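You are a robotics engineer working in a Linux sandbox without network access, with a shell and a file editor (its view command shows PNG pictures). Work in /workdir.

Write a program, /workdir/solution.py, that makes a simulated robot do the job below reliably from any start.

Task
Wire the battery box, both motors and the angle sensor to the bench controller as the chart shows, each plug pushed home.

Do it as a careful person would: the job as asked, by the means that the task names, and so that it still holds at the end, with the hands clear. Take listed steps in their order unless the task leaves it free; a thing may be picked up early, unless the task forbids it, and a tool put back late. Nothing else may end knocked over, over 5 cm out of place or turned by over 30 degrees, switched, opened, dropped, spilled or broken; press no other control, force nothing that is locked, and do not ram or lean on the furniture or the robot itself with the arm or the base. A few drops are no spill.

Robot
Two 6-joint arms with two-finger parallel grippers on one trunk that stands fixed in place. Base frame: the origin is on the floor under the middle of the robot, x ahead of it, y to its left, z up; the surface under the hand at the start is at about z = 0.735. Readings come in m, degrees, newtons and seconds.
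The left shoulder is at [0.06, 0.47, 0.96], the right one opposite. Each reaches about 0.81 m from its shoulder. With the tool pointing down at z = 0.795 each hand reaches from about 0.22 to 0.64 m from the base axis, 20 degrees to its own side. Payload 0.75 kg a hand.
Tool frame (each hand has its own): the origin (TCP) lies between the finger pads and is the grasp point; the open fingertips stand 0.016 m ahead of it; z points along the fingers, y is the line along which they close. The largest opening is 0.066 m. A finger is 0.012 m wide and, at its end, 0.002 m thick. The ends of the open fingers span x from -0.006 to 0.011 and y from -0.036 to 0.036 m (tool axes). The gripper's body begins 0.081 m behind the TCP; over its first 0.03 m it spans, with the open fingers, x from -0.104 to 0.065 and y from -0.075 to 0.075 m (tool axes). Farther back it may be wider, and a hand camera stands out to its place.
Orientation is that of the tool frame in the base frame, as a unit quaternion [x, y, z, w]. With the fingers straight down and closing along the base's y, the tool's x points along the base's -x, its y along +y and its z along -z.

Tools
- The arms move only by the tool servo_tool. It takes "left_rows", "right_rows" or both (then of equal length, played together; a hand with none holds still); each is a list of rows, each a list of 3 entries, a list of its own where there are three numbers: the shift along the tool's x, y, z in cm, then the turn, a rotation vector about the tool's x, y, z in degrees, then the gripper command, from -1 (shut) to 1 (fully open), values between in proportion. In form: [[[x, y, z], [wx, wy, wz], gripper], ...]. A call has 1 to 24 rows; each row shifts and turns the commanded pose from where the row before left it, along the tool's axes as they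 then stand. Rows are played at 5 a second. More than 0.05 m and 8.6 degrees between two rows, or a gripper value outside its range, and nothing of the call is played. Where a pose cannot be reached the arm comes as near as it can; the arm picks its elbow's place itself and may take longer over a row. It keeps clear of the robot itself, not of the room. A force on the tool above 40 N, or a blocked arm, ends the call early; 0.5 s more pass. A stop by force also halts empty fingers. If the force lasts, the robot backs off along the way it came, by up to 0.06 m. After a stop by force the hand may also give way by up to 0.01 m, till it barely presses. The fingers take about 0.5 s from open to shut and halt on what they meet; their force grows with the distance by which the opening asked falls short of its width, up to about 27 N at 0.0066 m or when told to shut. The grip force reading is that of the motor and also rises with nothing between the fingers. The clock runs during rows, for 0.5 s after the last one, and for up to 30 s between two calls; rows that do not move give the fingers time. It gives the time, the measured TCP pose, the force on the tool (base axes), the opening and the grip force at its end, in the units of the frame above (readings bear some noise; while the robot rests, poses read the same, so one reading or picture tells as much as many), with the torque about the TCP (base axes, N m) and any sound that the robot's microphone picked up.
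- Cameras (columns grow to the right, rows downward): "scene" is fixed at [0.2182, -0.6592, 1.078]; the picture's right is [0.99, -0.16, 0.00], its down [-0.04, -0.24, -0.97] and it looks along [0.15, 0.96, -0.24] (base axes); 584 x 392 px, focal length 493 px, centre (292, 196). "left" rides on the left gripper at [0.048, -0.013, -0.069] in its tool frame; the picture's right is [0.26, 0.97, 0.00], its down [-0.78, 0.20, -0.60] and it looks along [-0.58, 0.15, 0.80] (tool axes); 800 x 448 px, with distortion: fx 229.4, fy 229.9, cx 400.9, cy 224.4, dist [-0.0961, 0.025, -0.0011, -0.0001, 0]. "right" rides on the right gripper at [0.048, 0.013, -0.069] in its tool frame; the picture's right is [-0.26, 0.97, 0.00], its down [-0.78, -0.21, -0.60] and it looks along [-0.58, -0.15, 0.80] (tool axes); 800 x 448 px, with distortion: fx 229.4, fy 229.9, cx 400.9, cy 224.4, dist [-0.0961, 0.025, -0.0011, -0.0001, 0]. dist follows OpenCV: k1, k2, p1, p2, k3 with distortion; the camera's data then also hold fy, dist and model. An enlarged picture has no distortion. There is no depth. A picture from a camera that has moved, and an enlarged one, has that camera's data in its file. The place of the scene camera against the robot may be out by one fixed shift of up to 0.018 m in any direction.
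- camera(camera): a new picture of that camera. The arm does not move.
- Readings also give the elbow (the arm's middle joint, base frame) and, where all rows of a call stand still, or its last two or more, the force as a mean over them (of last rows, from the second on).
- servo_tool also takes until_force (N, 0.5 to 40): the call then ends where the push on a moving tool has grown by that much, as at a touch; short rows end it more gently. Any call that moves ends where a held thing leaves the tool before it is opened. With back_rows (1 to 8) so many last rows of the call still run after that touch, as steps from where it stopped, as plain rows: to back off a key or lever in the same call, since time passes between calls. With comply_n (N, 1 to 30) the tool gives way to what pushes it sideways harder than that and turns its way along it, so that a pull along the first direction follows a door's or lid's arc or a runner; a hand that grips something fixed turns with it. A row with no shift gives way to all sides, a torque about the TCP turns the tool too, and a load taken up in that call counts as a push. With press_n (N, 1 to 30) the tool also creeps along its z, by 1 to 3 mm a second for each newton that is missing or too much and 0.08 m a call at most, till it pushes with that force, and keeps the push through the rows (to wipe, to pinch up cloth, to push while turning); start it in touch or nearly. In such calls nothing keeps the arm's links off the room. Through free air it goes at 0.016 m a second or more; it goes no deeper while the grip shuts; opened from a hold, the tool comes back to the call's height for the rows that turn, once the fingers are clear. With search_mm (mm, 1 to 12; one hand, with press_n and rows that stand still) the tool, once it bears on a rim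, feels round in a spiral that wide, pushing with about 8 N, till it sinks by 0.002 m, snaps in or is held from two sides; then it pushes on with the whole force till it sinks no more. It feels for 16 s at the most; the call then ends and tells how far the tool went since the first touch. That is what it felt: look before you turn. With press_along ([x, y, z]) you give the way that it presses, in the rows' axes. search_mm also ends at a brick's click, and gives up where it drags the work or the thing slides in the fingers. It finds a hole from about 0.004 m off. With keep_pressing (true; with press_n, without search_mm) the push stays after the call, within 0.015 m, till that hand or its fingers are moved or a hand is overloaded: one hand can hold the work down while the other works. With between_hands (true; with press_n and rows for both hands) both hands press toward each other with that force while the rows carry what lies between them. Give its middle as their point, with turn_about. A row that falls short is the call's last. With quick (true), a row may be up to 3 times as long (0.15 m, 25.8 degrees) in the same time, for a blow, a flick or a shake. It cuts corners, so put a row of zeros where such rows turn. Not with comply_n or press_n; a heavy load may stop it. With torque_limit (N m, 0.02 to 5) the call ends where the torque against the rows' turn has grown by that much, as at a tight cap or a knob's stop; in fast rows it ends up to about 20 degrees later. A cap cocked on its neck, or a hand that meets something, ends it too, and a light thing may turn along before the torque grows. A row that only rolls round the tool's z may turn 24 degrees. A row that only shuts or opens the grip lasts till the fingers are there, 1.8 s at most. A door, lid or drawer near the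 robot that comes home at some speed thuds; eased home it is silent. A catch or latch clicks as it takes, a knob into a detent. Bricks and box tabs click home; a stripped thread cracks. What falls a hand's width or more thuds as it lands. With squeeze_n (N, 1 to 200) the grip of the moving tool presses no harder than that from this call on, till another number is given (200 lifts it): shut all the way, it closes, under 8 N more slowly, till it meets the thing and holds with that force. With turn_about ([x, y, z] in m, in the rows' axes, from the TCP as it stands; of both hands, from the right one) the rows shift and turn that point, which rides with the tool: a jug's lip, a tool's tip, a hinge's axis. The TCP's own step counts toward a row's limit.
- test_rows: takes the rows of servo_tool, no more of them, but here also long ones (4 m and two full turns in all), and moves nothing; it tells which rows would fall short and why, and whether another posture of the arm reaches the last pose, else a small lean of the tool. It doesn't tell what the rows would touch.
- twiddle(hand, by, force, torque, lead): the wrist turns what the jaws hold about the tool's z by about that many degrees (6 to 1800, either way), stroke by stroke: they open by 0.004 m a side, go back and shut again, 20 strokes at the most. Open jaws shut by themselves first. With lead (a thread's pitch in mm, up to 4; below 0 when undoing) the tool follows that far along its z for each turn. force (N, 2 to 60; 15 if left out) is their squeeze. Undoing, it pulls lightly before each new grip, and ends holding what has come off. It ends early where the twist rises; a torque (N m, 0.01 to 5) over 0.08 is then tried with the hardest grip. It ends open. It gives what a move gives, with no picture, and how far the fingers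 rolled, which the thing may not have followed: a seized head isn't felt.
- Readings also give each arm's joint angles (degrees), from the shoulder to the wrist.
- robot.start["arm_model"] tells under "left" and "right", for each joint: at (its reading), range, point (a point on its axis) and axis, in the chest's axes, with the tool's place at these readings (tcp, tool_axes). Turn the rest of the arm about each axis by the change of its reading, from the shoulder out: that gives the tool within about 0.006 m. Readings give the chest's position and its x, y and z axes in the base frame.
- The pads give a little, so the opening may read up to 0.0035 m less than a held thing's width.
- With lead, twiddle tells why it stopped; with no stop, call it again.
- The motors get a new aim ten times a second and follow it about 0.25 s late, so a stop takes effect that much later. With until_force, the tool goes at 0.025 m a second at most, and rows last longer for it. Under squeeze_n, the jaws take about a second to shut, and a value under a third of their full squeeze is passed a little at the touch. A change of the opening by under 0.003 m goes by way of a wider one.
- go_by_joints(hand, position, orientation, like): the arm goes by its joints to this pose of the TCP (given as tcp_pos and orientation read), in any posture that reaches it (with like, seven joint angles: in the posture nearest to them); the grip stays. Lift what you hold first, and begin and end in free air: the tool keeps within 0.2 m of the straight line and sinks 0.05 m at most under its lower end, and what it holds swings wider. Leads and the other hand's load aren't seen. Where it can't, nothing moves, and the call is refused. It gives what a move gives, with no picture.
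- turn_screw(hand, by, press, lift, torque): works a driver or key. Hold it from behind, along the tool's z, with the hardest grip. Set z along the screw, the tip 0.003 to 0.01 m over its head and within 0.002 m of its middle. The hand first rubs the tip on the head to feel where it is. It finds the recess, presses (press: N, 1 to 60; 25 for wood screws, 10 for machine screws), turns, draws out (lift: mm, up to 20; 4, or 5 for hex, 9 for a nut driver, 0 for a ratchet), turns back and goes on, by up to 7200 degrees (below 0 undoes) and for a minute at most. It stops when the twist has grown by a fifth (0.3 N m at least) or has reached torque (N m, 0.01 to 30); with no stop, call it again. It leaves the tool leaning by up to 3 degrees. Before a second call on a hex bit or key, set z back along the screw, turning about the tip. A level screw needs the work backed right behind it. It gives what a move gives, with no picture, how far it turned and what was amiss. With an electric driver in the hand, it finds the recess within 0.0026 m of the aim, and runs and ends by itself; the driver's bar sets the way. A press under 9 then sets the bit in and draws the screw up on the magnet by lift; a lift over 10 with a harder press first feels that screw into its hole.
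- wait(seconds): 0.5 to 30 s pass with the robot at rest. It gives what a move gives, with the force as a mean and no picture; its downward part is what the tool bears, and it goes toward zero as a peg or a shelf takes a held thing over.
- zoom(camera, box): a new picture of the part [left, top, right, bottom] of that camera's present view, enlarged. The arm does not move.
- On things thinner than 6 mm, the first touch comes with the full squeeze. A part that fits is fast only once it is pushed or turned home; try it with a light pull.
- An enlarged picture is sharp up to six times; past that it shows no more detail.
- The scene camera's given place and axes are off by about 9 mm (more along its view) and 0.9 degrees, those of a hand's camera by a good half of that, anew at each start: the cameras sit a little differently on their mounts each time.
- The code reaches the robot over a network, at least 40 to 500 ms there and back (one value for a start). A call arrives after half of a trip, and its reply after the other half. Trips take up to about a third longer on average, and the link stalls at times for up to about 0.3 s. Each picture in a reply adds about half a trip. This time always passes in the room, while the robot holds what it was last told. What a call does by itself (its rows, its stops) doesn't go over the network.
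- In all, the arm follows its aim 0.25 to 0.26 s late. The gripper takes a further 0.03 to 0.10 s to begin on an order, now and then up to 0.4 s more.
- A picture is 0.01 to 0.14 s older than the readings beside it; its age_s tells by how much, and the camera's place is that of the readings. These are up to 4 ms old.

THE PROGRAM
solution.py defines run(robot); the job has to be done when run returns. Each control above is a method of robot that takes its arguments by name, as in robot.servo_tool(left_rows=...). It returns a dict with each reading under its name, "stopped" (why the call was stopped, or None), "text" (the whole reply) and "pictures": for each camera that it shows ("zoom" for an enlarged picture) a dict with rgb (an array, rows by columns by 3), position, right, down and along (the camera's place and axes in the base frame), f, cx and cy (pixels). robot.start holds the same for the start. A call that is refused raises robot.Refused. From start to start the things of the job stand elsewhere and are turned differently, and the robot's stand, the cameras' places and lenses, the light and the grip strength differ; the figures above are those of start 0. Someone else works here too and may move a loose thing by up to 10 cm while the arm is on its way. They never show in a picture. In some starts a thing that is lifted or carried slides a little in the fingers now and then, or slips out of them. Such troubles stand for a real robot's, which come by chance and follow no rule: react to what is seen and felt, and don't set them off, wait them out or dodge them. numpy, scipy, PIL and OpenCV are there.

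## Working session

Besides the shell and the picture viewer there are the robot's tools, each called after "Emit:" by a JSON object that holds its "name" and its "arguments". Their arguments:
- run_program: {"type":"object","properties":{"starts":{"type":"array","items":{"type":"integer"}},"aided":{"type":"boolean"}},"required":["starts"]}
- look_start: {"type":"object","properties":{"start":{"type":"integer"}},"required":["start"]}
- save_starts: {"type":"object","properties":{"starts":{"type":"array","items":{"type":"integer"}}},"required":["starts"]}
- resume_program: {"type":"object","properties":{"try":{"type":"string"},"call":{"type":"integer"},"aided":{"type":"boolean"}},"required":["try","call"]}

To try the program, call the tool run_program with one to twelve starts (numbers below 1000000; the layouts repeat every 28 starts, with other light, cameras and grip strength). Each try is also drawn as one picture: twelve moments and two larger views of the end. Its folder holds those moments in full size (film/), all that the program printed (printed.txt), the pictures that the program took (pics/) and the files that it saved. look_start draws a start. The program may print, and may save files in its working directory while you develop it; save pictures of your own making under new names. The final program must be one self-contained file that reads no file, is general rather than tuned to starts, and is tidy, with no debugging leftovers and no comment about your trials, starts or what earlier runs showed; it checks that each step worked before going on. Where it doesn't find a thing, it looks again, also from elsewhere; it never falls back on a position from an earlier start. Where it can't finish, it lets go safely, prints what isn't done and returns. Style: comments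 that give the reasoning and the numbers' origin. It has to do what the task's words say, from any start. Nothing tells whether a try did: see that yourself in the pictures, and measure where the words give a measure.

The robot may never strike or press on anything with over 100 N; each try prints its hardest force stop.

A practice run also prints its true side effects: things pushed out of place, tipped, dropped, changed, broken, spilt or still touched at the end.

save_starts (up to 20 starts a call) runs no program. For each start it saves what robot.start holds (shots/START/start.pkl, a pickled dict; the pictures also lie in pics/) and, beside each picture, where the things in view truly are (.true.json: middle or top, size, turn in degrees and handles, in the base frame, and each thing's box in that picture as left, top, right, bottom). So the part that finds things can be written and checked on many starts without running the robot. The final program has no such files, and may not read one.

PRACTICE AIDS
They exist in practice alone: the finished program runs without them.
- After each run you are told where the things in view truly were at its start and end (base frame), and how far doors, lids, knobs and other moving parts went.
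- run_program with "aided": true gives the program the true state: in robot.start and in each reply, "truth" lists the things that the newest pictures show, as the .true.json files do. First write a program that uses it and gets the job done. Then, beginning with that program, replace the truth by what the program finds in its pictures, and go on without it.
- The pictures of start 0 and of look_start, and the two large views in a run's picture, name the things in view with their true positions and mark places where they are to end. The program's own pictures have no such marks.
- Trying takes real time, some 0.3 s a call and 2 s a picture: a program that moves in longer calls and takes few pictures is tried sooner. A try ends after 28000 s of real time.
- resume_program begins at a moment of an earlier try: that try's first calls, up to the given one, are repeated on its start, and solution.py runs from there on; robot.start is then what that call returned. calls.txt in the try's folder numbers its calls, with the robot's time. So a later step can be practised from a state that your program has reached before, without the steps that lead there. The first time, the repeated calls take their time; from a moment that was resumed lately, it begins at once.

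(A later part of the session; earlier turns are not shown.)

```bash
cd /workdir/dev && cat p1_geometry.py p2_models.py
```

```text
"""Wire the battery box, both motors and the angle sensor to the bench controller.

The arms are soft and their readings are some millimetres and degrees out, while a socket leaves
half a millimetre of play. So all fine work goes by the hand cameras: outline models of the fingers,
a plug and the row of devices are fitted to the pictures, in the frame of the tool.
"""
import copy
import dataclasses
import functools
import itertools

import cv2
import numpy as np
from scipy.ndimage import gaussian_filter1d
from scipy.optimize import least_squares
from scipy.spatial.transform import Rotation

MM = 0.001
DEG = np.pi / 180
TABLE = 0.735

# The four lines of the wiring chart: a lead's colour and the two sockets that it joins.
WIRING = {'red': ('battery box', 'PWR'), 'yellow': ('winch motor', 'B'),
          'blue': ('catch motor', 'A'), 'green': ('angle sensor', '2')}
COLOUR_OF = {socket: colour for colour, sockets in WIRING.items() for socket in sockets}

IDENTITY = np.eye(4)


class Trouble(Exception):
    """A step did not work; the text says what was seen or felt."""


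# ---------------------------------------------------------------- poses (4 x 4 matrices)

def pose(R=None, p=(0, 0, 0)):
    T = np.eye(4)
    if R is not None:
        T[:3, :3] = R
    T[:3, 3] = p
    return T


def rot(vector):
    return cv2.Rodrigues(np.asarray(vector, float))[0]


def rotvec(R):
    return Rotation.from_matrix(R).as_rotvec()


def shift(x=0, y=0, z=0):
    return pose(p=(x, y, z))


def nudge(x):
    """The pose of a small shift x[:3] and turn x[3:]."""
    return pose(rot(x[3:]), x[:3])


def inv(T):
    return pose(T[:3, :3].T, -T[:3, :3].T @ T[:3, 3])


def gap(A, B):
    """Shift and turn that lead from pose A to pose B, in the axes that both are given in."""
    return np.r_[B[:3, 3] - A[:3, 3], rotvec(B[:3, :3] @ A[:3, :3].T)]


def apply(T, points):
    return np.asarray(points) @ T[:3, :3].T + T[:3, 3]


def unit(v):
    return v / (np.linalg.norm(v, axis=-1, keepdims=True) + 1e-12)


def spread(mm, degrees):
    """Standard deviations of a pose's three shifts and three turns."""
    return np.r_[np.ones(3) * mm * MM, np.ones(3) * degrees * DEG]


def corners(T, half):
    return apply(T, np.array([(a, b, c) for a in (-1, 1) for b in (-1, 1) for c in (-1, 1)]) * half)


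def flat(p, heading):
    """A level pose at p whose x axis has that heading."""
    return pose(rot([0, 0, heading]), p)


def heading_of(T):
    return np.arctan2(T[1, 0], T[0, 0])


def leaning(tilt):
    """Tool axes with the fingers down, closing along y, and their tips swung forward by tilt."""
    return rot([0, -tilt, 0]) @ np.diag([-1.0, 1.0, -1.0])


# ---------------------------------------------------------------- shapes, as measured in enlarged pictures

# An outline is an array with one row for each edge point: place (3), tangent (3), outward normal (3), kind.
# Kinds: any change of colour; the same, but the face is seen so flat that its sheen hides its colour; dark inside.
STEP, SHEEN, DARK = range(3)

# The devices are screwed down in one row. Its frame: origin on the table under the middle of the
# controller's front, x into the devices, y to the left. Each device: middle y, width, depth, height (mm).
DEVICES = [(271, 75, 65, 50), (170.2, 65.3, 50, 50), (0, 215.2, 70, 58), (-170.2, 65.3, 50, 50), (-270.7, 60, 50, 50)]
SOCKETS = {'battery box': 271, 'winch motor': 170.2, 'PWR': 85, 'A': 51, 'B': 17, 'C': -17, '1': -51, '2': -85,
           'catch motor': -170.2, 'angle sensor': -270.7}
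ROUND = ('battery box', 'PWR')  # 6.4 mm across; the others are 13 x 9 mm

# A plug's frame: origin in the middle of its body, x toward its nose.
BODY = np.array([14, 8, 7]) * MM  # half sizes
NOSE = {'red': 10 * MM, 'yellow': 13 * MM, 'blue': 13 * MM, 'green': 13 * MM}

# Middle hue, half width of the hue range, least and most saturation. Purple is the angle sensor's housing.
HUES = {'red': (5, 13, 0.48, 1), 'yellow': (46, 11, 0.57, 1), 'green': (100, 30, 0.33, 1), 'blue': (220, 16, 0.33, 1),
        'purple': (335, 22, 0.33, 1), 'wood': (34, 13, 0.17, 0.55)}

# Sections through a finger (mm): distance from its tip, tool x of the side that faces the camera, thickness.
FINGER = [(0, 6, 1.5), (40, 14.5, 20.3), (53, 19.5, 22), (64, 26.5, 24.5), (71, 24.5, 27), (80, 20, 33)]


def segment(a, b, outward, kind, spacing):
    a, b = np.asarray(a, float), np.asarray(b, float)
    n = max(1, round(np.linalg.norm(b - a) / spacing))
    points = a + (b - a) * ((np.arange(n) + 0.5) / n)[:, None]
    return np.c_[points, np.tile(np.r_[unit(b - a), outward, kind], (n, 1))]


def box_outline(lo, hi, radius, eye, spacing):
    """The silhouette of a box with rounded edges as seen from eye."""
    parts = []
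    for k in range(3):
        ij = [(k + 1) % 3, (k + 2) % 3]
        for sign in np.array([(-1, -1), (-1, 1), (1, -1), (1, 1)]):
            corner = np.where(sign > 0, hi[ij], lo[ij])
            if ((eye[ij] - corner) * sign > 0).sum() != 1:
                continue
            # One of this edge's two faces is seen: the line of sight grazes its rounding.
            axis = corner - sign * radius
            sight = eye[ij] - axis
            sine, sight = radius / np.hypot(*sight), unit(sight)
            across = np.array([-sight[1], sight[0]])
            normal = sight * sine + across * np.sign(across @ sign) * np.sqrt(1 - sine ** 2)
            a, b, outward = np.zeros((3, 3))
            a[ij] = b[ij] = axis + radius * normal
            outward[ij] = normal
            a[k], b[k] = lo[k] + radius + MM / 2, hi[k] - radius - MM / 2
            cosine = ((eye[ij] - corner) * sign).max() / np.linalg.norm(eye - (a + b) / 2)
            parts.append(segment(a, b, outward, SHEEN if cosine < 0.45 else STEP, spacing))
    return np.vstack(parts)


def socket_pose(name):
    return shift(0, SOCKETS[name] * MM, 30 * MM)


def seat_pose(name):
    """The pose of a plug that is home: its body lies against the device's front."""
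    return socket_pose(name) @ shift(-BODY[0])


def socket_outline(name, spacing):
    middle = socket_pose(name)[:3, 3] - [0.2 * MM, 0, 0]
    if name in ROUND:
        angle = np.arange(0, 2 * np.pi, spacing / (4.8 * MM))
        outward = np.c_[0 * angle, np.cos(angle), np.sin(angle)]
        return np.c_[middle + 3.2 * MM * outward, np.cross([1, 0, 0], outward), outward, 0 * angle + DARK]
    y, z = np.eye(3)[1:] * MM
    return np.vstack([segment(middle + s * a - b, middle + s * a + b, unit(s * a), DARK, spacing)
                      for s in (-1, 1) for a, b in ((6.5 * y, 3.7 * z), (4.5 * z, 5.7 * y))])


def row_outline(eye, chief=None):
    """The devices' fronts and tops and their sockets; the chief socket gets three times the points."""
    boxes = np.vstack([box_outline(np.array([0, y - w / 2, 0]) * MM, np.array([d, y + w / 2, h]) * MM, 3.5 * MM, eye, 4 * MM)
                       for y, w, d, h in DEVICES])
    boxes = boxes[(boxes[:, 0] < 5 * MM) | (boxes[:, 2] > 45 * MM)]
    return np.vstack([boxes] + [socket_outline(name, (0.5 if name == chief else 1.5) * MM) for name in SOCKETS])


def plug_outline(eye):
    """A plug's body, and the cone behind it that takes up the cable."""
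    x0, x1, r0, r1 = np.array([-23.5, -15, 2.95, 4.07]) * MM
    sight = unit(eye[1:])
    sine = np.clip((r0 + (r1 - r0) / (x1 - x0) * (eye[0] - x0)) / np.hypot(*eye[1:]), -0.99, 0.99)
    normals = [sight * sine + s * np.array([-sight[1], sight[0]]) * np.sqrt(1 - sine ** 2) for s in (-1, 1)]
    cone = np.vstack([segment(np.r_[x0, r0 * n], np.r_[x1, r1 * n], np.r_[0, n], STEP, MM) for n in normals])
    body = box_outline(-BODY, BODY, 1.7 * MM, eye, 0.7 * MM)
    # Where the line of sight meets both of them there is no rim.
    axis = np.outer(np.arange(-30, -14, 3) * MM, [1, 0, 0])
    past_cone = np.linalg.norm(np.cross(unit(body[:, None, :3] - eye), axis - eye), axis=2).min(1) > r1
    enter, leave = np.sort([(side * BODY - eye) / (cone[:, :3] - eye) for side in (-1, 1)], axis=0)
    return np.vstack([body[past_cone], cone[enter.max(1) > leave.min(1)]])


def finger_corner(side, width, up, near, outer):
    """A corner, in the tool's frame, of the finger's section that lies up (mm) from its tip."""
    ups, near_x, thickness = np.transpose(FINGER)
    x = np.interp(up, ups, near_x) if near else -4.1 - 0.34 * up
    y = 0.1 + (np.interp(up, ups, thickness) if outer else 0.09 * up)
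    return np.array([x * MM, side * (width / 2 + y * MM), (16 - up) * MM])


def finger_section(side, width, up):
    return [finger_corner(side, width, up, near, outer) for near in (0, 1) for outer in (0, 1)]


@functools.cache
def finger_points(width):
    return np.array([point for side in (-1, 1) for up in range(0, 70, 4) for point in finger_section(side, width, up)])


def finger_outline(width):
    parts = []
    for side in (-1, 1):
        edges = [((1, 1, 1), (22, 1, 1), [1, side, 0], 2), ((1, 0, 0), (30, 0, 0), [-1, -side, 0], 2.5),
                 ((0, 0, 0), (0, 1, 0), [0, -side, 1], 1.2), ((0, 1, 0), (0, 1, 1), [1, 0, 1], 1)]
        parts += [segment(finger_corner(side, width, *a), finger_corner(side, width, *b), outward, DARK, spacing * MM)
                  for a, b, outward, spacing in edges]
    return np.vstack(parts)
```

```bash
cd /workdir/dev && cat p3_vision.py
```

```text
# ---------------------------------------------------------------- fitting outlines to pictures

def camera_pose(data):
    axes = Rotation.from_matrix(np.c_[data['right'], data['down'], data['along']]).as_matrix()
    return pose(axes, data['position'])


class Picture:
    """A hand camera's picture. Mount is the camera's pose on the tool; all points are in the tool's frame."""

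    def __init__(self, data, mount):
        self.rgb = cv2.GaussianBlur(data['rgb'].astype(np.float32), (0, 0), 0.8)
        self.hsv = np.moveaxis(cv2.cvtColor(self.rgb / 255, cv2.COLOR_RGB2HSV), 2, 0)
        self.size = np.array(self.rgb.shape[1::-1])
        self.f = np.array([data['f'], data.get('fy', data['f'])])
        self.centre = np.array([data['cx'], data['cy']]) - 0.5
        self.dist = data.get('dist')
        self.mount = mount
        self.hidden = np.zeros(self.rgb.shape[:2], np.uint8)
        self.wood = self.mask('wood')

    def project(self, points):
        seen = apply(inv(self.mount), points)
        x = seen[..., :2] / np.maximum(seen[..., 2:], 0.005)
        if self.dist is not None:
            k1, k2, p1, p2, k3 = self.dist
            r2 = np.minimum((x ** 2).sum(-1, keepdims=True), 6.0)
            x = x * (1 + k1 * r2 + k2 * r2 ** 2 + k3 * r2 ** 3 + 2 * (x @ [p2, p1])[..., None]) + r2 * [p2, p1]
        return x * self.f + self.centre

    def ray(self, pixel):
        x = (np.asarray(pixel, float) - self.centre) / self.f
        if self.dist is not None:
            x = cv2.undistortPoints(x.reshape(1, 1, 2), np.eye(3), np.array(self.dist))[0, 0]
        return self.mount[:3, :3] @ np.r_[x, 1]

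    def sees(self, pixels, margin=4):
        cells = np.round(pixels).astype(int)
        inside = ((cells >= margin) & (cells < self.size - margin)).all(-1)
        cells = np.clip(cells, 0, self.size - 1)
        return inside & (self.hidden[cells[..., 1], cells[..., 0]] == 0)

    def paint(self, bodies):
        """A mask of convex bodies, each given by its corners."""
        mask = np.zeros_like(self.hidden)
        for points in bodies:
            cv2.fillConvexPoly(mask, cv2.convexHull(np.round(self.project(np.array(points)) * 4).astype(np.int32)), 1, shift=2)
        return mask

    def without(self, mask, margin=3):
        """The same picture with the mask's pixels left out of all fits."""
        other = copy.copy(self)
        other.hidden = self.hidden | cv2.dilate(mask.astype(np.uint8), np.ones((2 * margin + 1,) * 2))
        return other

    def without_fingers(self, width, sides):
        return self.without(self.paint([finger_section(side, width, a[0]) + finger_section(side, width, b[0])
                                        for side in sides for a, b in zip(FINGER, FINGER[1:])]))

    def mask(self, colour):
        hue, saturation, value = self.hsv
        middle, half, least, most = HUES[colour]
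        alike = (np.abs((hue - middle + 180) % 360 - 180) < half) & (least < saturation) & (saturation <= most)
        return (alike & (value > 0.14)).astype(np.float32)

    def shows(self, colour, points):
        """Which of these points lie, give or take a pixel, on that colour."""
        mask = cv2.dilate(cv2.morphologyEx(self.mask(colour), cv2.MORPH_OPEN, np.ones((2, 2))), np.ones((3, 3)))
        pixels = self.project(points)
        return self.sees(pixels) & (lookup(mask, pixels[None])[0] > 0.5)

    def covered(self, colour, T):
        """The share of a plug's top, where the fingers go, that other leads hide."""
        top = (self.paint([corners(T @ shift(2 * MM, 0, BODY[2]), np.array([9, 7, 0]) * MM)]) > 0) & (self.hidden == 0)
        return self.leads(but=colour)[top].sum() / max(1, top.sum())

    def crossings(self):
        """The pairs of leads (lower, upper) where one lies between two pieces of the other."""
        masks = {colour: cv2.morphologyEx(self.mask(colour), cv2.MORPH_OPEN, np.ones((2, 2))).astype(np.uint8) for colour in WIRING}
        lines = [np.ones((1, 13)), np.ones((13, 1)), np.eye(9), np.eye(9)[::-1]]
        bridged = {colour: np.max([cv2.morphologyEx(mask, cv2.MORPH_CLOSE, line.astype(np.uint8)) for line in lines], 0)
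                   for colour, mask in masks.items()}
        return {(lower, upper) for lower, upper in itertools.permutations(WIRING, 2)
                if (bridged[lower] & masks[upper] & ~masks[lower]).sum() > 5}

    def leads(self, but=None):
        """A mask of the leads, without specks."""
        masks = [cv2.morphologyEx(self.mask(colour), cv2.MORPH_OPEN, np.ones((3, 3))) for colour in WIRING if colour != but]
        return np.max(masks, axis=0)


@dataclasses.dataclass
class Guess:
    T: np.ndarray  # where a thing is expected in the tool's frame
    sigma: np.ndarray  # how far that may be out, along and about the axes of the pivot
    pivot: np.ndarray

    def varied(self, x):
        return self.pivot @ nudge(x) @ inv(self.pivot) @ self.T

    def variation(self, T):
        return gap(np.eye(4), inv(self.pivot) @ T @ inv(self.T) @ self.pivot)


@dataclasses.dataclass
class Fit:
    T: np.ndarray  # the thing's pose in the tool's frame
    edges: np.ndarray  # the outline's points that were in view
    good: np.ndarray  # which of them lie on an edge of the picture
    score: float = -np.inf

    @property
    def count(self):
        return self.good.sum()

    @property
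    def share(self):
        return self.count / max(1, len(self.good))


def lookup(image, pixels):
    pixels = np.asarray(pixels, np.float32)
    return cv2.remap(image, pixels[..., 0], pixels[..., 1], cv2.INTER_LINEAR, borderMode=cv2.BORDER_REPLICATE)


def in_picture(picture, T, edges):
    """The pixels of an outline at pose T, and its outward normals there."""
    points = apply(T, edges[:, :3])
    pixels = picture.project(points)
    along, outward = (picture.project(points + 1e-4 * edges[:, k:k + 3] @ T[:3, :3].T) - pixels for k in (3, 6))
    normals = unit(along)[:, ::-1] * [1, -1]
    return pixels, normals * np.where((outward * normals).sum(1) < 0, -1, 1)[:, None]


def find_edges(picture, pixels, normals, kind, reach, mask):
    """How far along each normal the likeliest edge lies. With a mask, only the rim of that colour counts."""
    steps = np.arange(-reach - 3, reach + 3.01, 0.25)
    lines = pixels[:, None] + normals[:, None] * steps[:, None]
    slope = 4 * gaussian_filter1d(lookup(picture.rgb, lines), 2, axis=1, order=1)
    strength = np.where((kind == DARK)[:, None], np.maximum(slope.mean(2), 0), np.sqrt((slope ** 2).mean(2)))
    if mask is not None:
        # A sheeny face can only be told from the table, if that lies beyond it.
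        sheen = (kind == SHEEN)[:, None] & (lookup(picture.wood, (pixels + 30 * normals)[:, None]) > 0.5)
        inside = np.where(sheen, 1 - lookup(picture.wood, lines), lookup(mask, lines))
        strength = strength * (np.roll(inside, 12, 1) - np.roll(inside, -12, 1) > 0.5)
    # A slope of 1.2 grey levels a pixel lies just above the cameras' grain.
    peak = (strength >= np.roll(strength, 1, 1)) & (strength > np.roll(strength, -1, 1)) & (strength > 1.2)
    value = peak * (np.abs(steps) <= reach) * np.sqrt(strength) * np.exp(-0.5 * (steps / (0.6 * reach)) ** 2) * picture.sees(lines)
    return steps[value.argmax(1)], value.max(1) > 0


def solve(picture, edges, targets, normals, weight, T, guess, tolerance):
    """From T on, the pose near guess that lays the outline on the targets; far targets count less and less."""
    x, sigma = guess.variation(T), guess.sigma

    def misses(x):
        return ((picture.project(apply(guess.varied(x), edges[:, :3])) - targets) * normals).sum(1)

    for _ in range(5):
        miss = misses(x)
        J = np.array([(misses(x + 1e-6 * e) - miss) / 1e-6 for e in np.eye(6)]).T
        weighted = J.T * weight / (1 + (miss / tolerance) ** 2)
        x = x - np.linalg.solve(weighted @ J + np.diag(sigma ** -2.0), weighted @ miss + x / sigma ** 2)
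    return guess.varied(x)


def refine(picture, outline, T, guess, mask=None, reaches=(10, 6, 3, 2)):
    """Draw an outline onto the nearby edges, searching over ever fewer pixels."""
    for reach in reaches:
        edges = outline(apply(inv(T), picture.mount[:3, 3]))
        pixels, normals = in_picture(picture, T, edges)
        seen = picture.sees(pixels)
        edges, pixels, normals = edges[seen], pixels[seen], normals[seen]
        if len(edges) < 8:
            return Fit(guess.T, edges, np.zeros(len(edges), bool))
        distance, found = find_edges(picture, pixels, normals, edges[:, 9], reach, mask)
        targets = pixels + normals * distance[:, None]
        T = solve(picture, edges, targets, normals, found / reach, T, guess, reach / 3)
    good = found & (np.abs(((picture.project(apply(T, edges[:, :3])) - targets) * normals).sum(1)) < 1.2)
    surprise = ((guess.variation(T) / guess.sigma) ** 2).sum()
    return Fit(T, edges, good, good.sum() - 0.3 * len(good) - 0.5 * surprise)


def edge_directions(picture, mask, shrink):
    """A shrunk picture of the edges' directions, as cosine and sine of the double angle."""
    small = cv2.resize(picture.rgb if mask is None else 100 * mask, None, fx=1 / shrink, fy=1 / shrink, interpolation=cv2.INTER_AREA)
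    gx, gy = (np.atleast_3d(cv2.Sobel(small, cv2.CV_32F, dx, 1 - dx) / 8) for dx in (1, 0))
    free = cv2.resize(cv2.dilate(picture.hidden, np.ones((9, 9))), small.shape[1::-1], interpolation=cv2.INTER_NEAREST) == 0
    field = np.dstack([(gx * gx - gy * gy).mean(2), (2 * gx * gy).mean(2)]) * (free / ((gx * gx + gy * gy).mean(2) + 9))[..., None]
    return cv2.GaussianBlur(field.astype(np.float32), (0, 0), 1.0)


def locate(picture, outline, guess, mask=None, tries=32):
    """Find a thing: views of it from the guess's range are slid over the shrunk picture, and the best are refined."""
    fits = [refine(picture, outline, guess.T, guess, mask)]
    edges = outline(apply(inv(guess.T), picture.mount[:3, 3]))
    expected = in_picture(picture, guess.T, edges)[0]
    near = (np.abs(expected / picture.size - 0.5) < 0.65).all(1)
    if near.sum() < 8:
        return fits[0]
    edges, expected = edges[near], expected[near]
    # A shrunk pixel is not to be much over 3 mm, or the sockets' rims run together.
    distance = np.median(np.linalg.norm(apply(guess.T, edges[:, :3]) - picture.mount[:3, 3], axis=1))
    shrink = 4 if picture.f[0] * MM / distance > 1.2 else 2
    poses = [guess.T] + [guess.varied(guess.sigma * x) for x in np.random.default_rng(0).normal(size=(tries, 6))]
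    views = [in_picture(picture, T, edges) for T in poses]
    slides = np.array([np.median(pixels - expected, 0) for pixels, _ in views])
    span = int(min(2.5 * slides.std(0).max(), 250) / shrink) + 2
    side = 2 * span + 1
    field = np.pad(edge_directions(picture, mask, shrink), ((side, side), (side, side), (0, 0)))
    matches = []
    for T, (pixels, normals), slide in zip(poses, views, slides):
        score = np.zeros((side, side), np.float32)
        for (u, v), (a, b) in zip(np.round((pixels - slide + 0.5) / shrink - 0.5).astype(int) + span + 1, normals):
            if 0 <= u <= field.shape[1] - side and 0 <= v <= field.shape[0] - side:
                score += field[v:v + side, u:u + side] @ np.float32([a * a - b * b, 2 * a * b])
        v, u = np.unravel_index(score.argmax(), score.shape)
        matches.append((score.max(), T, pixels - slide + shrink * (np.array([u, v]) - span), normals))
    for _, T, targets, normals in sorted(matches, key=lambda match: -match[0])[:tries // 6]:
        T = solve(picture, edges, targets, normals, np.full(len(edges), 0.05), T, guess, 1000)
        fits.append(refine(picture, outline, T, guess, mask, (2.5 * shrink, 1.5 * shrink, 3, 2)))
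    best = max(fits, key=lambda fit: fit.score)
    for reaches in ((24, 24, 16, 10, 6, 3, 2), (10, 10, 6, 3, 2), (4, 3, 2)):
        best = max(best, refine(picture, outline, best.T, guess, mask, reaches), key=lambda fit: fit.score)
    return best


def doubt(picture, fit, point):
    """How far a point of a fitted thing may be out along each of its axes, if each edge is good to a pixel."""
    edges = fit.edges[fit.good]
    pixels, normals = in_picture(picture, fit.T, edges)
    guess = Guess(fit.T, spread(10, 3), fit.T @ shift(*point))
    J = np.array([((picture.project(apply(guess.varied(1e-6 * e), edges[:, :3])) - pixels) * normals).sum(1) / 1e-6 for e in np.eye(6)])
    return np.sqrt(np.diag(np.linalg.inv(J @ J.T + np.diag(guess.sigma ** -2.0)))[:3])


def thick_spots(picture, colour, tool, height, radius):
    """Where, on the level plane at that height, the colour is thicker than twice radius; the thickest first."""
    depth = cv2.distanceTransform(((picture.mask(colour) > 0) & (picture.hidden == 0)).astype(np.uint8), cv2.DIST_L2, 5)
    eye = apply(tool, picture.mount[:3, 3])
    spots = []
    for v, u in np.argwhere((depth >= 2) & (depth == cv2.dilate(depth, np.ones((5, 5))))):
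        ray = tool[:3, :3] @ picture.ray((u, v))
        if ray[2] < -0.1:
            distance = (height - eye[2]) / ray[2]
            spots.append((depth[v, u] * distance / picture.f[0], eye + distance * ray))
    kept = []
    for thickness, place in sorted(spots, key=lambda spot: -spot[0]):
        if thickness > radius and all(np.linalg.norm(place - other) > 3 * radius + 8 * MM for other in kept):
            kept.append(place)
    return kept


def fit_plug(picture, colour, T, sigma, pivot=0.0):
    """Fit a plug that is expected at T, turned if at all about that point of its axis. Other leads may lie across it."""
    guess = Guess(T, sigma, T @ shift(pivot))
    return locate(picture.without(picture.leads(but=colour), 2), plug_outline, guess, picture.mask(colour))


def fit_row(picture, T, sigma, chief=None, tries=32):
    """Fit the row of devices that is expected at T. Leads may stand before it."""
    return locate(picture.without(picture.leads()), lambda eye: row_outline(eye, chief), Guess(T, sigma, IDENTITY), tries=tries)


def find_plug(picture, colour, tool, spot):
    """Fit a plug that is seen at spot, whichever way it points."""
    mask = picture.mask(colour)
    free = (picture.hidden == 0) & (picture.leads(but=colour) == 0)
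    tail = corners(shift(-22 * MM), np.array([9, 3, 3]) * MM)
    ahead = corners(shift(24 * MM), np.array([7, 6, 4]) * MM)
    rim = corners(np.eye(4), BODY + 4 * MM)

    def likeness(T):
        # The body and its cable have the colour; the nose and the table around do not.
        inner = picture.paint([corners(T, BODY), apply(T, tail)]) > 0
        outer = picture.paint([apply(T, ahead), apply(T, rim)]) > 0
        return ((2 * mask[inner & free] - 1).sum() - mask[outer & free & ~inner].sum()) / max(1, inner.sum())

    def likeliest(place):
        return max((inv(tool) @ flat(place, heading * DEG) @ shift(x * MM) for heading in range(0, 360, 15) for x in (-5, 0, 5)), key=likeness)

    level = spread(np.array([4, 4, 3]), np.array([3, 3, 7]))
    fits = [fit_plug(picture, colour, likeliest(spot), level)]
    if fits[0].share < 0.9:
        # With its cable hidden, a plug looks much the same from both ends. It may also rest askew on another lead;
        # so free a fit finds more edges by chance, and has to be clearly better.
        fits.append(fit_plug(picture, colour, fits[0].T @ flat((0, 0, 0), np.pi), level))
        ray = apply(tool, picture.mount[:3, 3]) - spot
        raised = [fit_plug(picture, colour, likeliest(spot + ray * height / ray[2]), spread(6, 9)) for height in (5 * MM, 20 * MM)]
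        fits += [dataclasses.replace(fit, score=fit.score - 12) for fit in raised if fit.share > 0.8]
    return max(fits, key=lambda fit: fit.score + 3 * (tool @ fit.T)[0, 0])  # most plugs point toward the devices
```

```bash
cd /workdir/dev && cat p4_arm.py
```

```text
# ---------------------------------------------------------------- one arm

OPEN = 0.066

# Joints from the waist to the wrist's roll. Friction holds each one still till its aim is SLACK ahead of it;
# STIFFNESS (N m a radian) is the motor's torque over that lead. Both were measured from the readings.
SLACK = np.array([0.3, 0.55, 0.35, 0.1, 0.1, 0.3]) * DEG
STIFFNESS = np.array([55, 265, 210, 20, 130, 10])


class Arm:
    """Moves are planned in joint angles, so that friction can be made up for joint by joint.

    The angles q are the true ones as far as known: the readings plus the offsets that the camera has shown.
    """

    def __init__(self, robot, side):
        self.robot, self.side = robot, side
        self.outward = 1 if side == 'left' else -1
        start, model = robot.start, robot.start['arm_model'][side]
        chest = pose(np.transpose(start['chest axes']), start['chest position'])
        self.joints = [i for i, (low, high) in enumerate(model['range']) if high > low]
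        self.model_angles = np.array(model['at'])[self.joints] * DEG
        self.model_points = apply(chest, np.array(model['point'])[self.joints])
        self.model_axes = unit(np.array(model['axis'])[self.joints] @ chest[:3, :3].T)
        self.model_tool = chest @ pose(Rotation.from_matrix(np.transpose(model['tool_axes'])).as_matrix(), model['tcp'])
        shoulder, elbow, wrist = self.model_points[[1, 2, 4]]
        self.reach = np.linalg.norm(elbow - shoulder) + np.linalg.norm(wrist - elbow)
        self.offsets = np.zeros(6)
        self.lead = np.zeros(6)  # of the aim over the reading, in the middle of the slack
        self.opening = OPEN
        self.read(start)
        self.aim = self.reading
        self.view = start['pictures'][side]
        self.mount = inv(self.T) @ camera_pose(self.view)

    def kinematics(self, q):
        """The tool's pose and the Jacobian."""
        T, axes, points = np.eye(4), [], []
        for axis, point, angle in zip(self.model_axes, self.model_points, q - self.model_angles):
            axes.append(T[:3, :3] @ axis)
            points.append(apply(T, point))
            R = rot(axis * angle)
            T = T @ pose(R, point - R @ point)
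        T = T @ self.model_tool
        return T, np.vstack([np.cross(axes, T[:3, 3] - points).T, np.transpose(axes)])

    def angles_for(self, T, q=None):
        """Joint angles for a pose, near q or else with the elbow up; None where it is out of reach."""
        if q is None:
            x, y, z = apply(T, [0, 0, -0.2]) - self.model_points[1]  # from the shoulder to the wrist
            if np.linalg.norm([x, y, z]) > self.reach:
                return None
            waist = -self.outward * np.arctan2(y, x)
            q = np.array([waist, 25 * DEG, 95 * DEG, 0, 60 * DEG, waist])
        for _ in range(30):
            there, J = self.kinematics(q)
            error = gap(there, T)
            if np.abs(error).max() < 1e-6:
                return q
            step = np.linalg.solve(J.T @ J + 1e-6 * np.eye(6), J.T @ error)
            q = q + step / max(1, np.abs(step).max() / 0.3)
        return None

    def ease(self, T):
        """Degrees to spare before the elbow or the wrist is too straight or a joint is near its end, and
        millimetres before the gripper comes too near the robot's stand: the least of these."""
        q = self.angles_for(T)
        if q is None:
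            return -90
        _, shoulder, elbow, forearm, wrist, roll = (q - self.offsets) / DEG
        x, _, z = apply(T, [-0.02, 0, -0.07])  # the bound on this point is fitted to answers of test_rows
        return min(2 * (67 - shoulder), elbow - 25, 165 - elbow, 130 - abs(forearm), wrist - 12, 120 - wrist, 165 - abs(roll),
                   (x + 0.3 * (z - TABLE) - 0.287) / MM)

    @property
    def q(self):
        return self.reading + self.offsets

    @property
    def T(self):
        return self.kinematics(self.q)[0]

    def read(self, reply):
        # The joint readings are rounded to 0.1 degrees, a millimetre at the tool; its pose is read finer.
        tool = pose(Rotation.from_quat(reply[self.side + '_orientation']).as_matrix(), reply[self.side + '_tcp_pos'])
        rounded = np.array(reply[self.side + '_joint angles'])[self.joints] * DEG
        exact = self.angles_for(tool, rounded)
        self.reading = rounded if exact is None else exact
        self.width = reply[self.side + '_width']
        self.force = np.array(reply[self.side + '_wrist_force'])

    def play(self, aims, rest=1, motion=None):
        """One row for each of these aims of the motors, then rest rows that stand still. Gives the reply's text."""
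        grip = 2 * self.opening / OPEN - 1
        poses = [self.kinematics(aim)[0] for aim in [self.aim] + aims + aims[-1:] * rest]
        steps = [gap(np.eye(4), inv(a) @ b) for a, b in zip(poses, poses[1:])]
        rows = [[(100 * step[:3]).tolist(), (step[3:] / DEG).tolist(), grip] for step in steps]
        before, text = self.reading, ''
        for first in range(0, len(rows), 24):
            try:
                reply = self.robot.servo_tool(**{self.side + '_rows': rows[first:first + 24]})
            except self.robot.Refused as refusal:
                raise Trouble(f'a move of the {self.side} arm was refused: {refusal}') from refusal
            self.read(reply)
            text += reply['text']
            if reply['stopped'] or 'out of reach' in reply['text']:
                # After that the rows count from where the tool has got to.
                self.aim = self.reading
                raise Trouble(f"the {self.side} arm was stopped: {reply['stopped'] or 'out of reach'}")
        self.aim = aims[-1]
        moved, ahead = self.reading - before if motion is None else motion, self.aim - self.reading
        self.lead = np.where(np.abs(moved) > 0.15 * DEG, ahead - np.sign(moved) * SLACK, np.clip(self.lead, ahead - SLACK, ahead + SLACK))
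        return text

    def aim_for(self, q, motion):
        """The aim that brings the joints to q while they turn in the sense of motion."""
        return q - self.offsets + self.lead + SLACK * np.clip(motion / (0.1 * DEG), -1, 1)

    def move(self, *poses, stride=0.035):
        """Go through the poses, at most stride and 7 degrees a row, straight in the joint angles."""
        aims, q = [self.aim], self.q
        for T in poses:
            goal = self.angles_for(T)
            if goal is None:
                raise Trouble(f'a pose is out of reach of the {self.side} arm')
            a, b = self.aim_for(q, goal - q), self.aim_for(goal, goal - q)
            way = [self.kinematics(a + (b - a) * share)[0] for share in np.linspace(0, 1, 5)]
            longest = np.max([np.linalg.norm(gap(A, B).reshape(2, 3), axis=1) for A, B in zip(way, way[1:])], 0)
            count = int(4 * max(longest / [stride, 7 * DEG])) + 1
            # The first aim only takes up the slack, so that all joints set off together.
            aims += self.between(aims[-1], a) + [a + (b - a) * k / count for k in range(1, count + 1)]
            q, motion = goal, goal - q
        self.play(aims[1:], motion=motion if len(poses) > 1 else None)

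    def travel(self, T, *then, stride=0.035):
        """Go to T on a nearly straight line, and on through the further poses."""
        start = self.T
        way = gap(start, T)
        shares = np.linspace(0, 1, int(np.linalg.norm(way[:3]) / 0.08) + 2)[1:-1]
        stops = [pose(rot(share * way[3:]) @ start[:3, :3], start[:3, 3] + share * way[:3]) for share in shares]
        self.move(*[stop for stop in stops if self.ease(stop) > 0], T, *then, stride=stride)

    def press(self, T, ahead, force, rows=2):
        """Aim at pose T, on the way to pose ahead, and so much beyond it that the tool gives that force (base axes)."""
        q = self.angles_for(T, self.q)
        aim = self.aim_for(q, self.angles_for(ahead, q) - self.q) + self.kinematics(q)[1][:3].T @ force / STIFFNESS
        lead = self.lead
        text = self.play(self.between(self.aim, aim, rows))
        if np.any(force):
            self.lead = lead
        return text

    def between(self, a, b, least=1):
        count = max(least, int(np.abs(b - a).max() / (2 * DEG)) + 1)
        return [a + (b - a) * k / count for k in range(1, count + 1)]

    def settle(self, T, tolerance, tries=4):
        """Go to T, and make up for what is still missing. Friction alone reads as up to 5 N from below."""
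        for _ in range(tries):
            lead = self.lead
            self.move(T, stride=0.012)
            if self.force[2] > 10 and self.T[2, 3] > T[2, 3] + 2 * MM:
                self.lead = lead
                raise Trouble(f'the {self.side} hand has come down on something')
            if np.linalg.norm(gap(self.T, T)[:3]) < tolerance:
                break

    def set_opening(self, opening):
        self.opening = opening
        self.play([self.aim], rest=3)

    def look(self, points=None, fingers=(-1, 1)):
        """A picture, enlarged (up to the six times that are sharp) on the given points of the tool's frame."""
        if points is None:
            data = self.robot.camera(camera=self.side)['pictures'][self.side]
        else:
            whole = Picture(self.view, self.mount)
            pixels = np.clip(whole.project(points), 0, whole.size)
            half = whole.size / 2 * np.clip(((np.ptp(pixels, axis=0) + 20) / whole.size).max(), 1 / 6, 1)
            middle = np.clip((pixels.min(0) + pixels.max(0)) / 2, half, whole.size - half)
            box = [int(round(v)) for v in np.r_[middle - half, middle + half]]
            data = self.robot.zoom(camera=self.side, box=box)['pictures']['zoom']
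        return Picture(data, self.mount).without_fingers(self.width, fingers)
```

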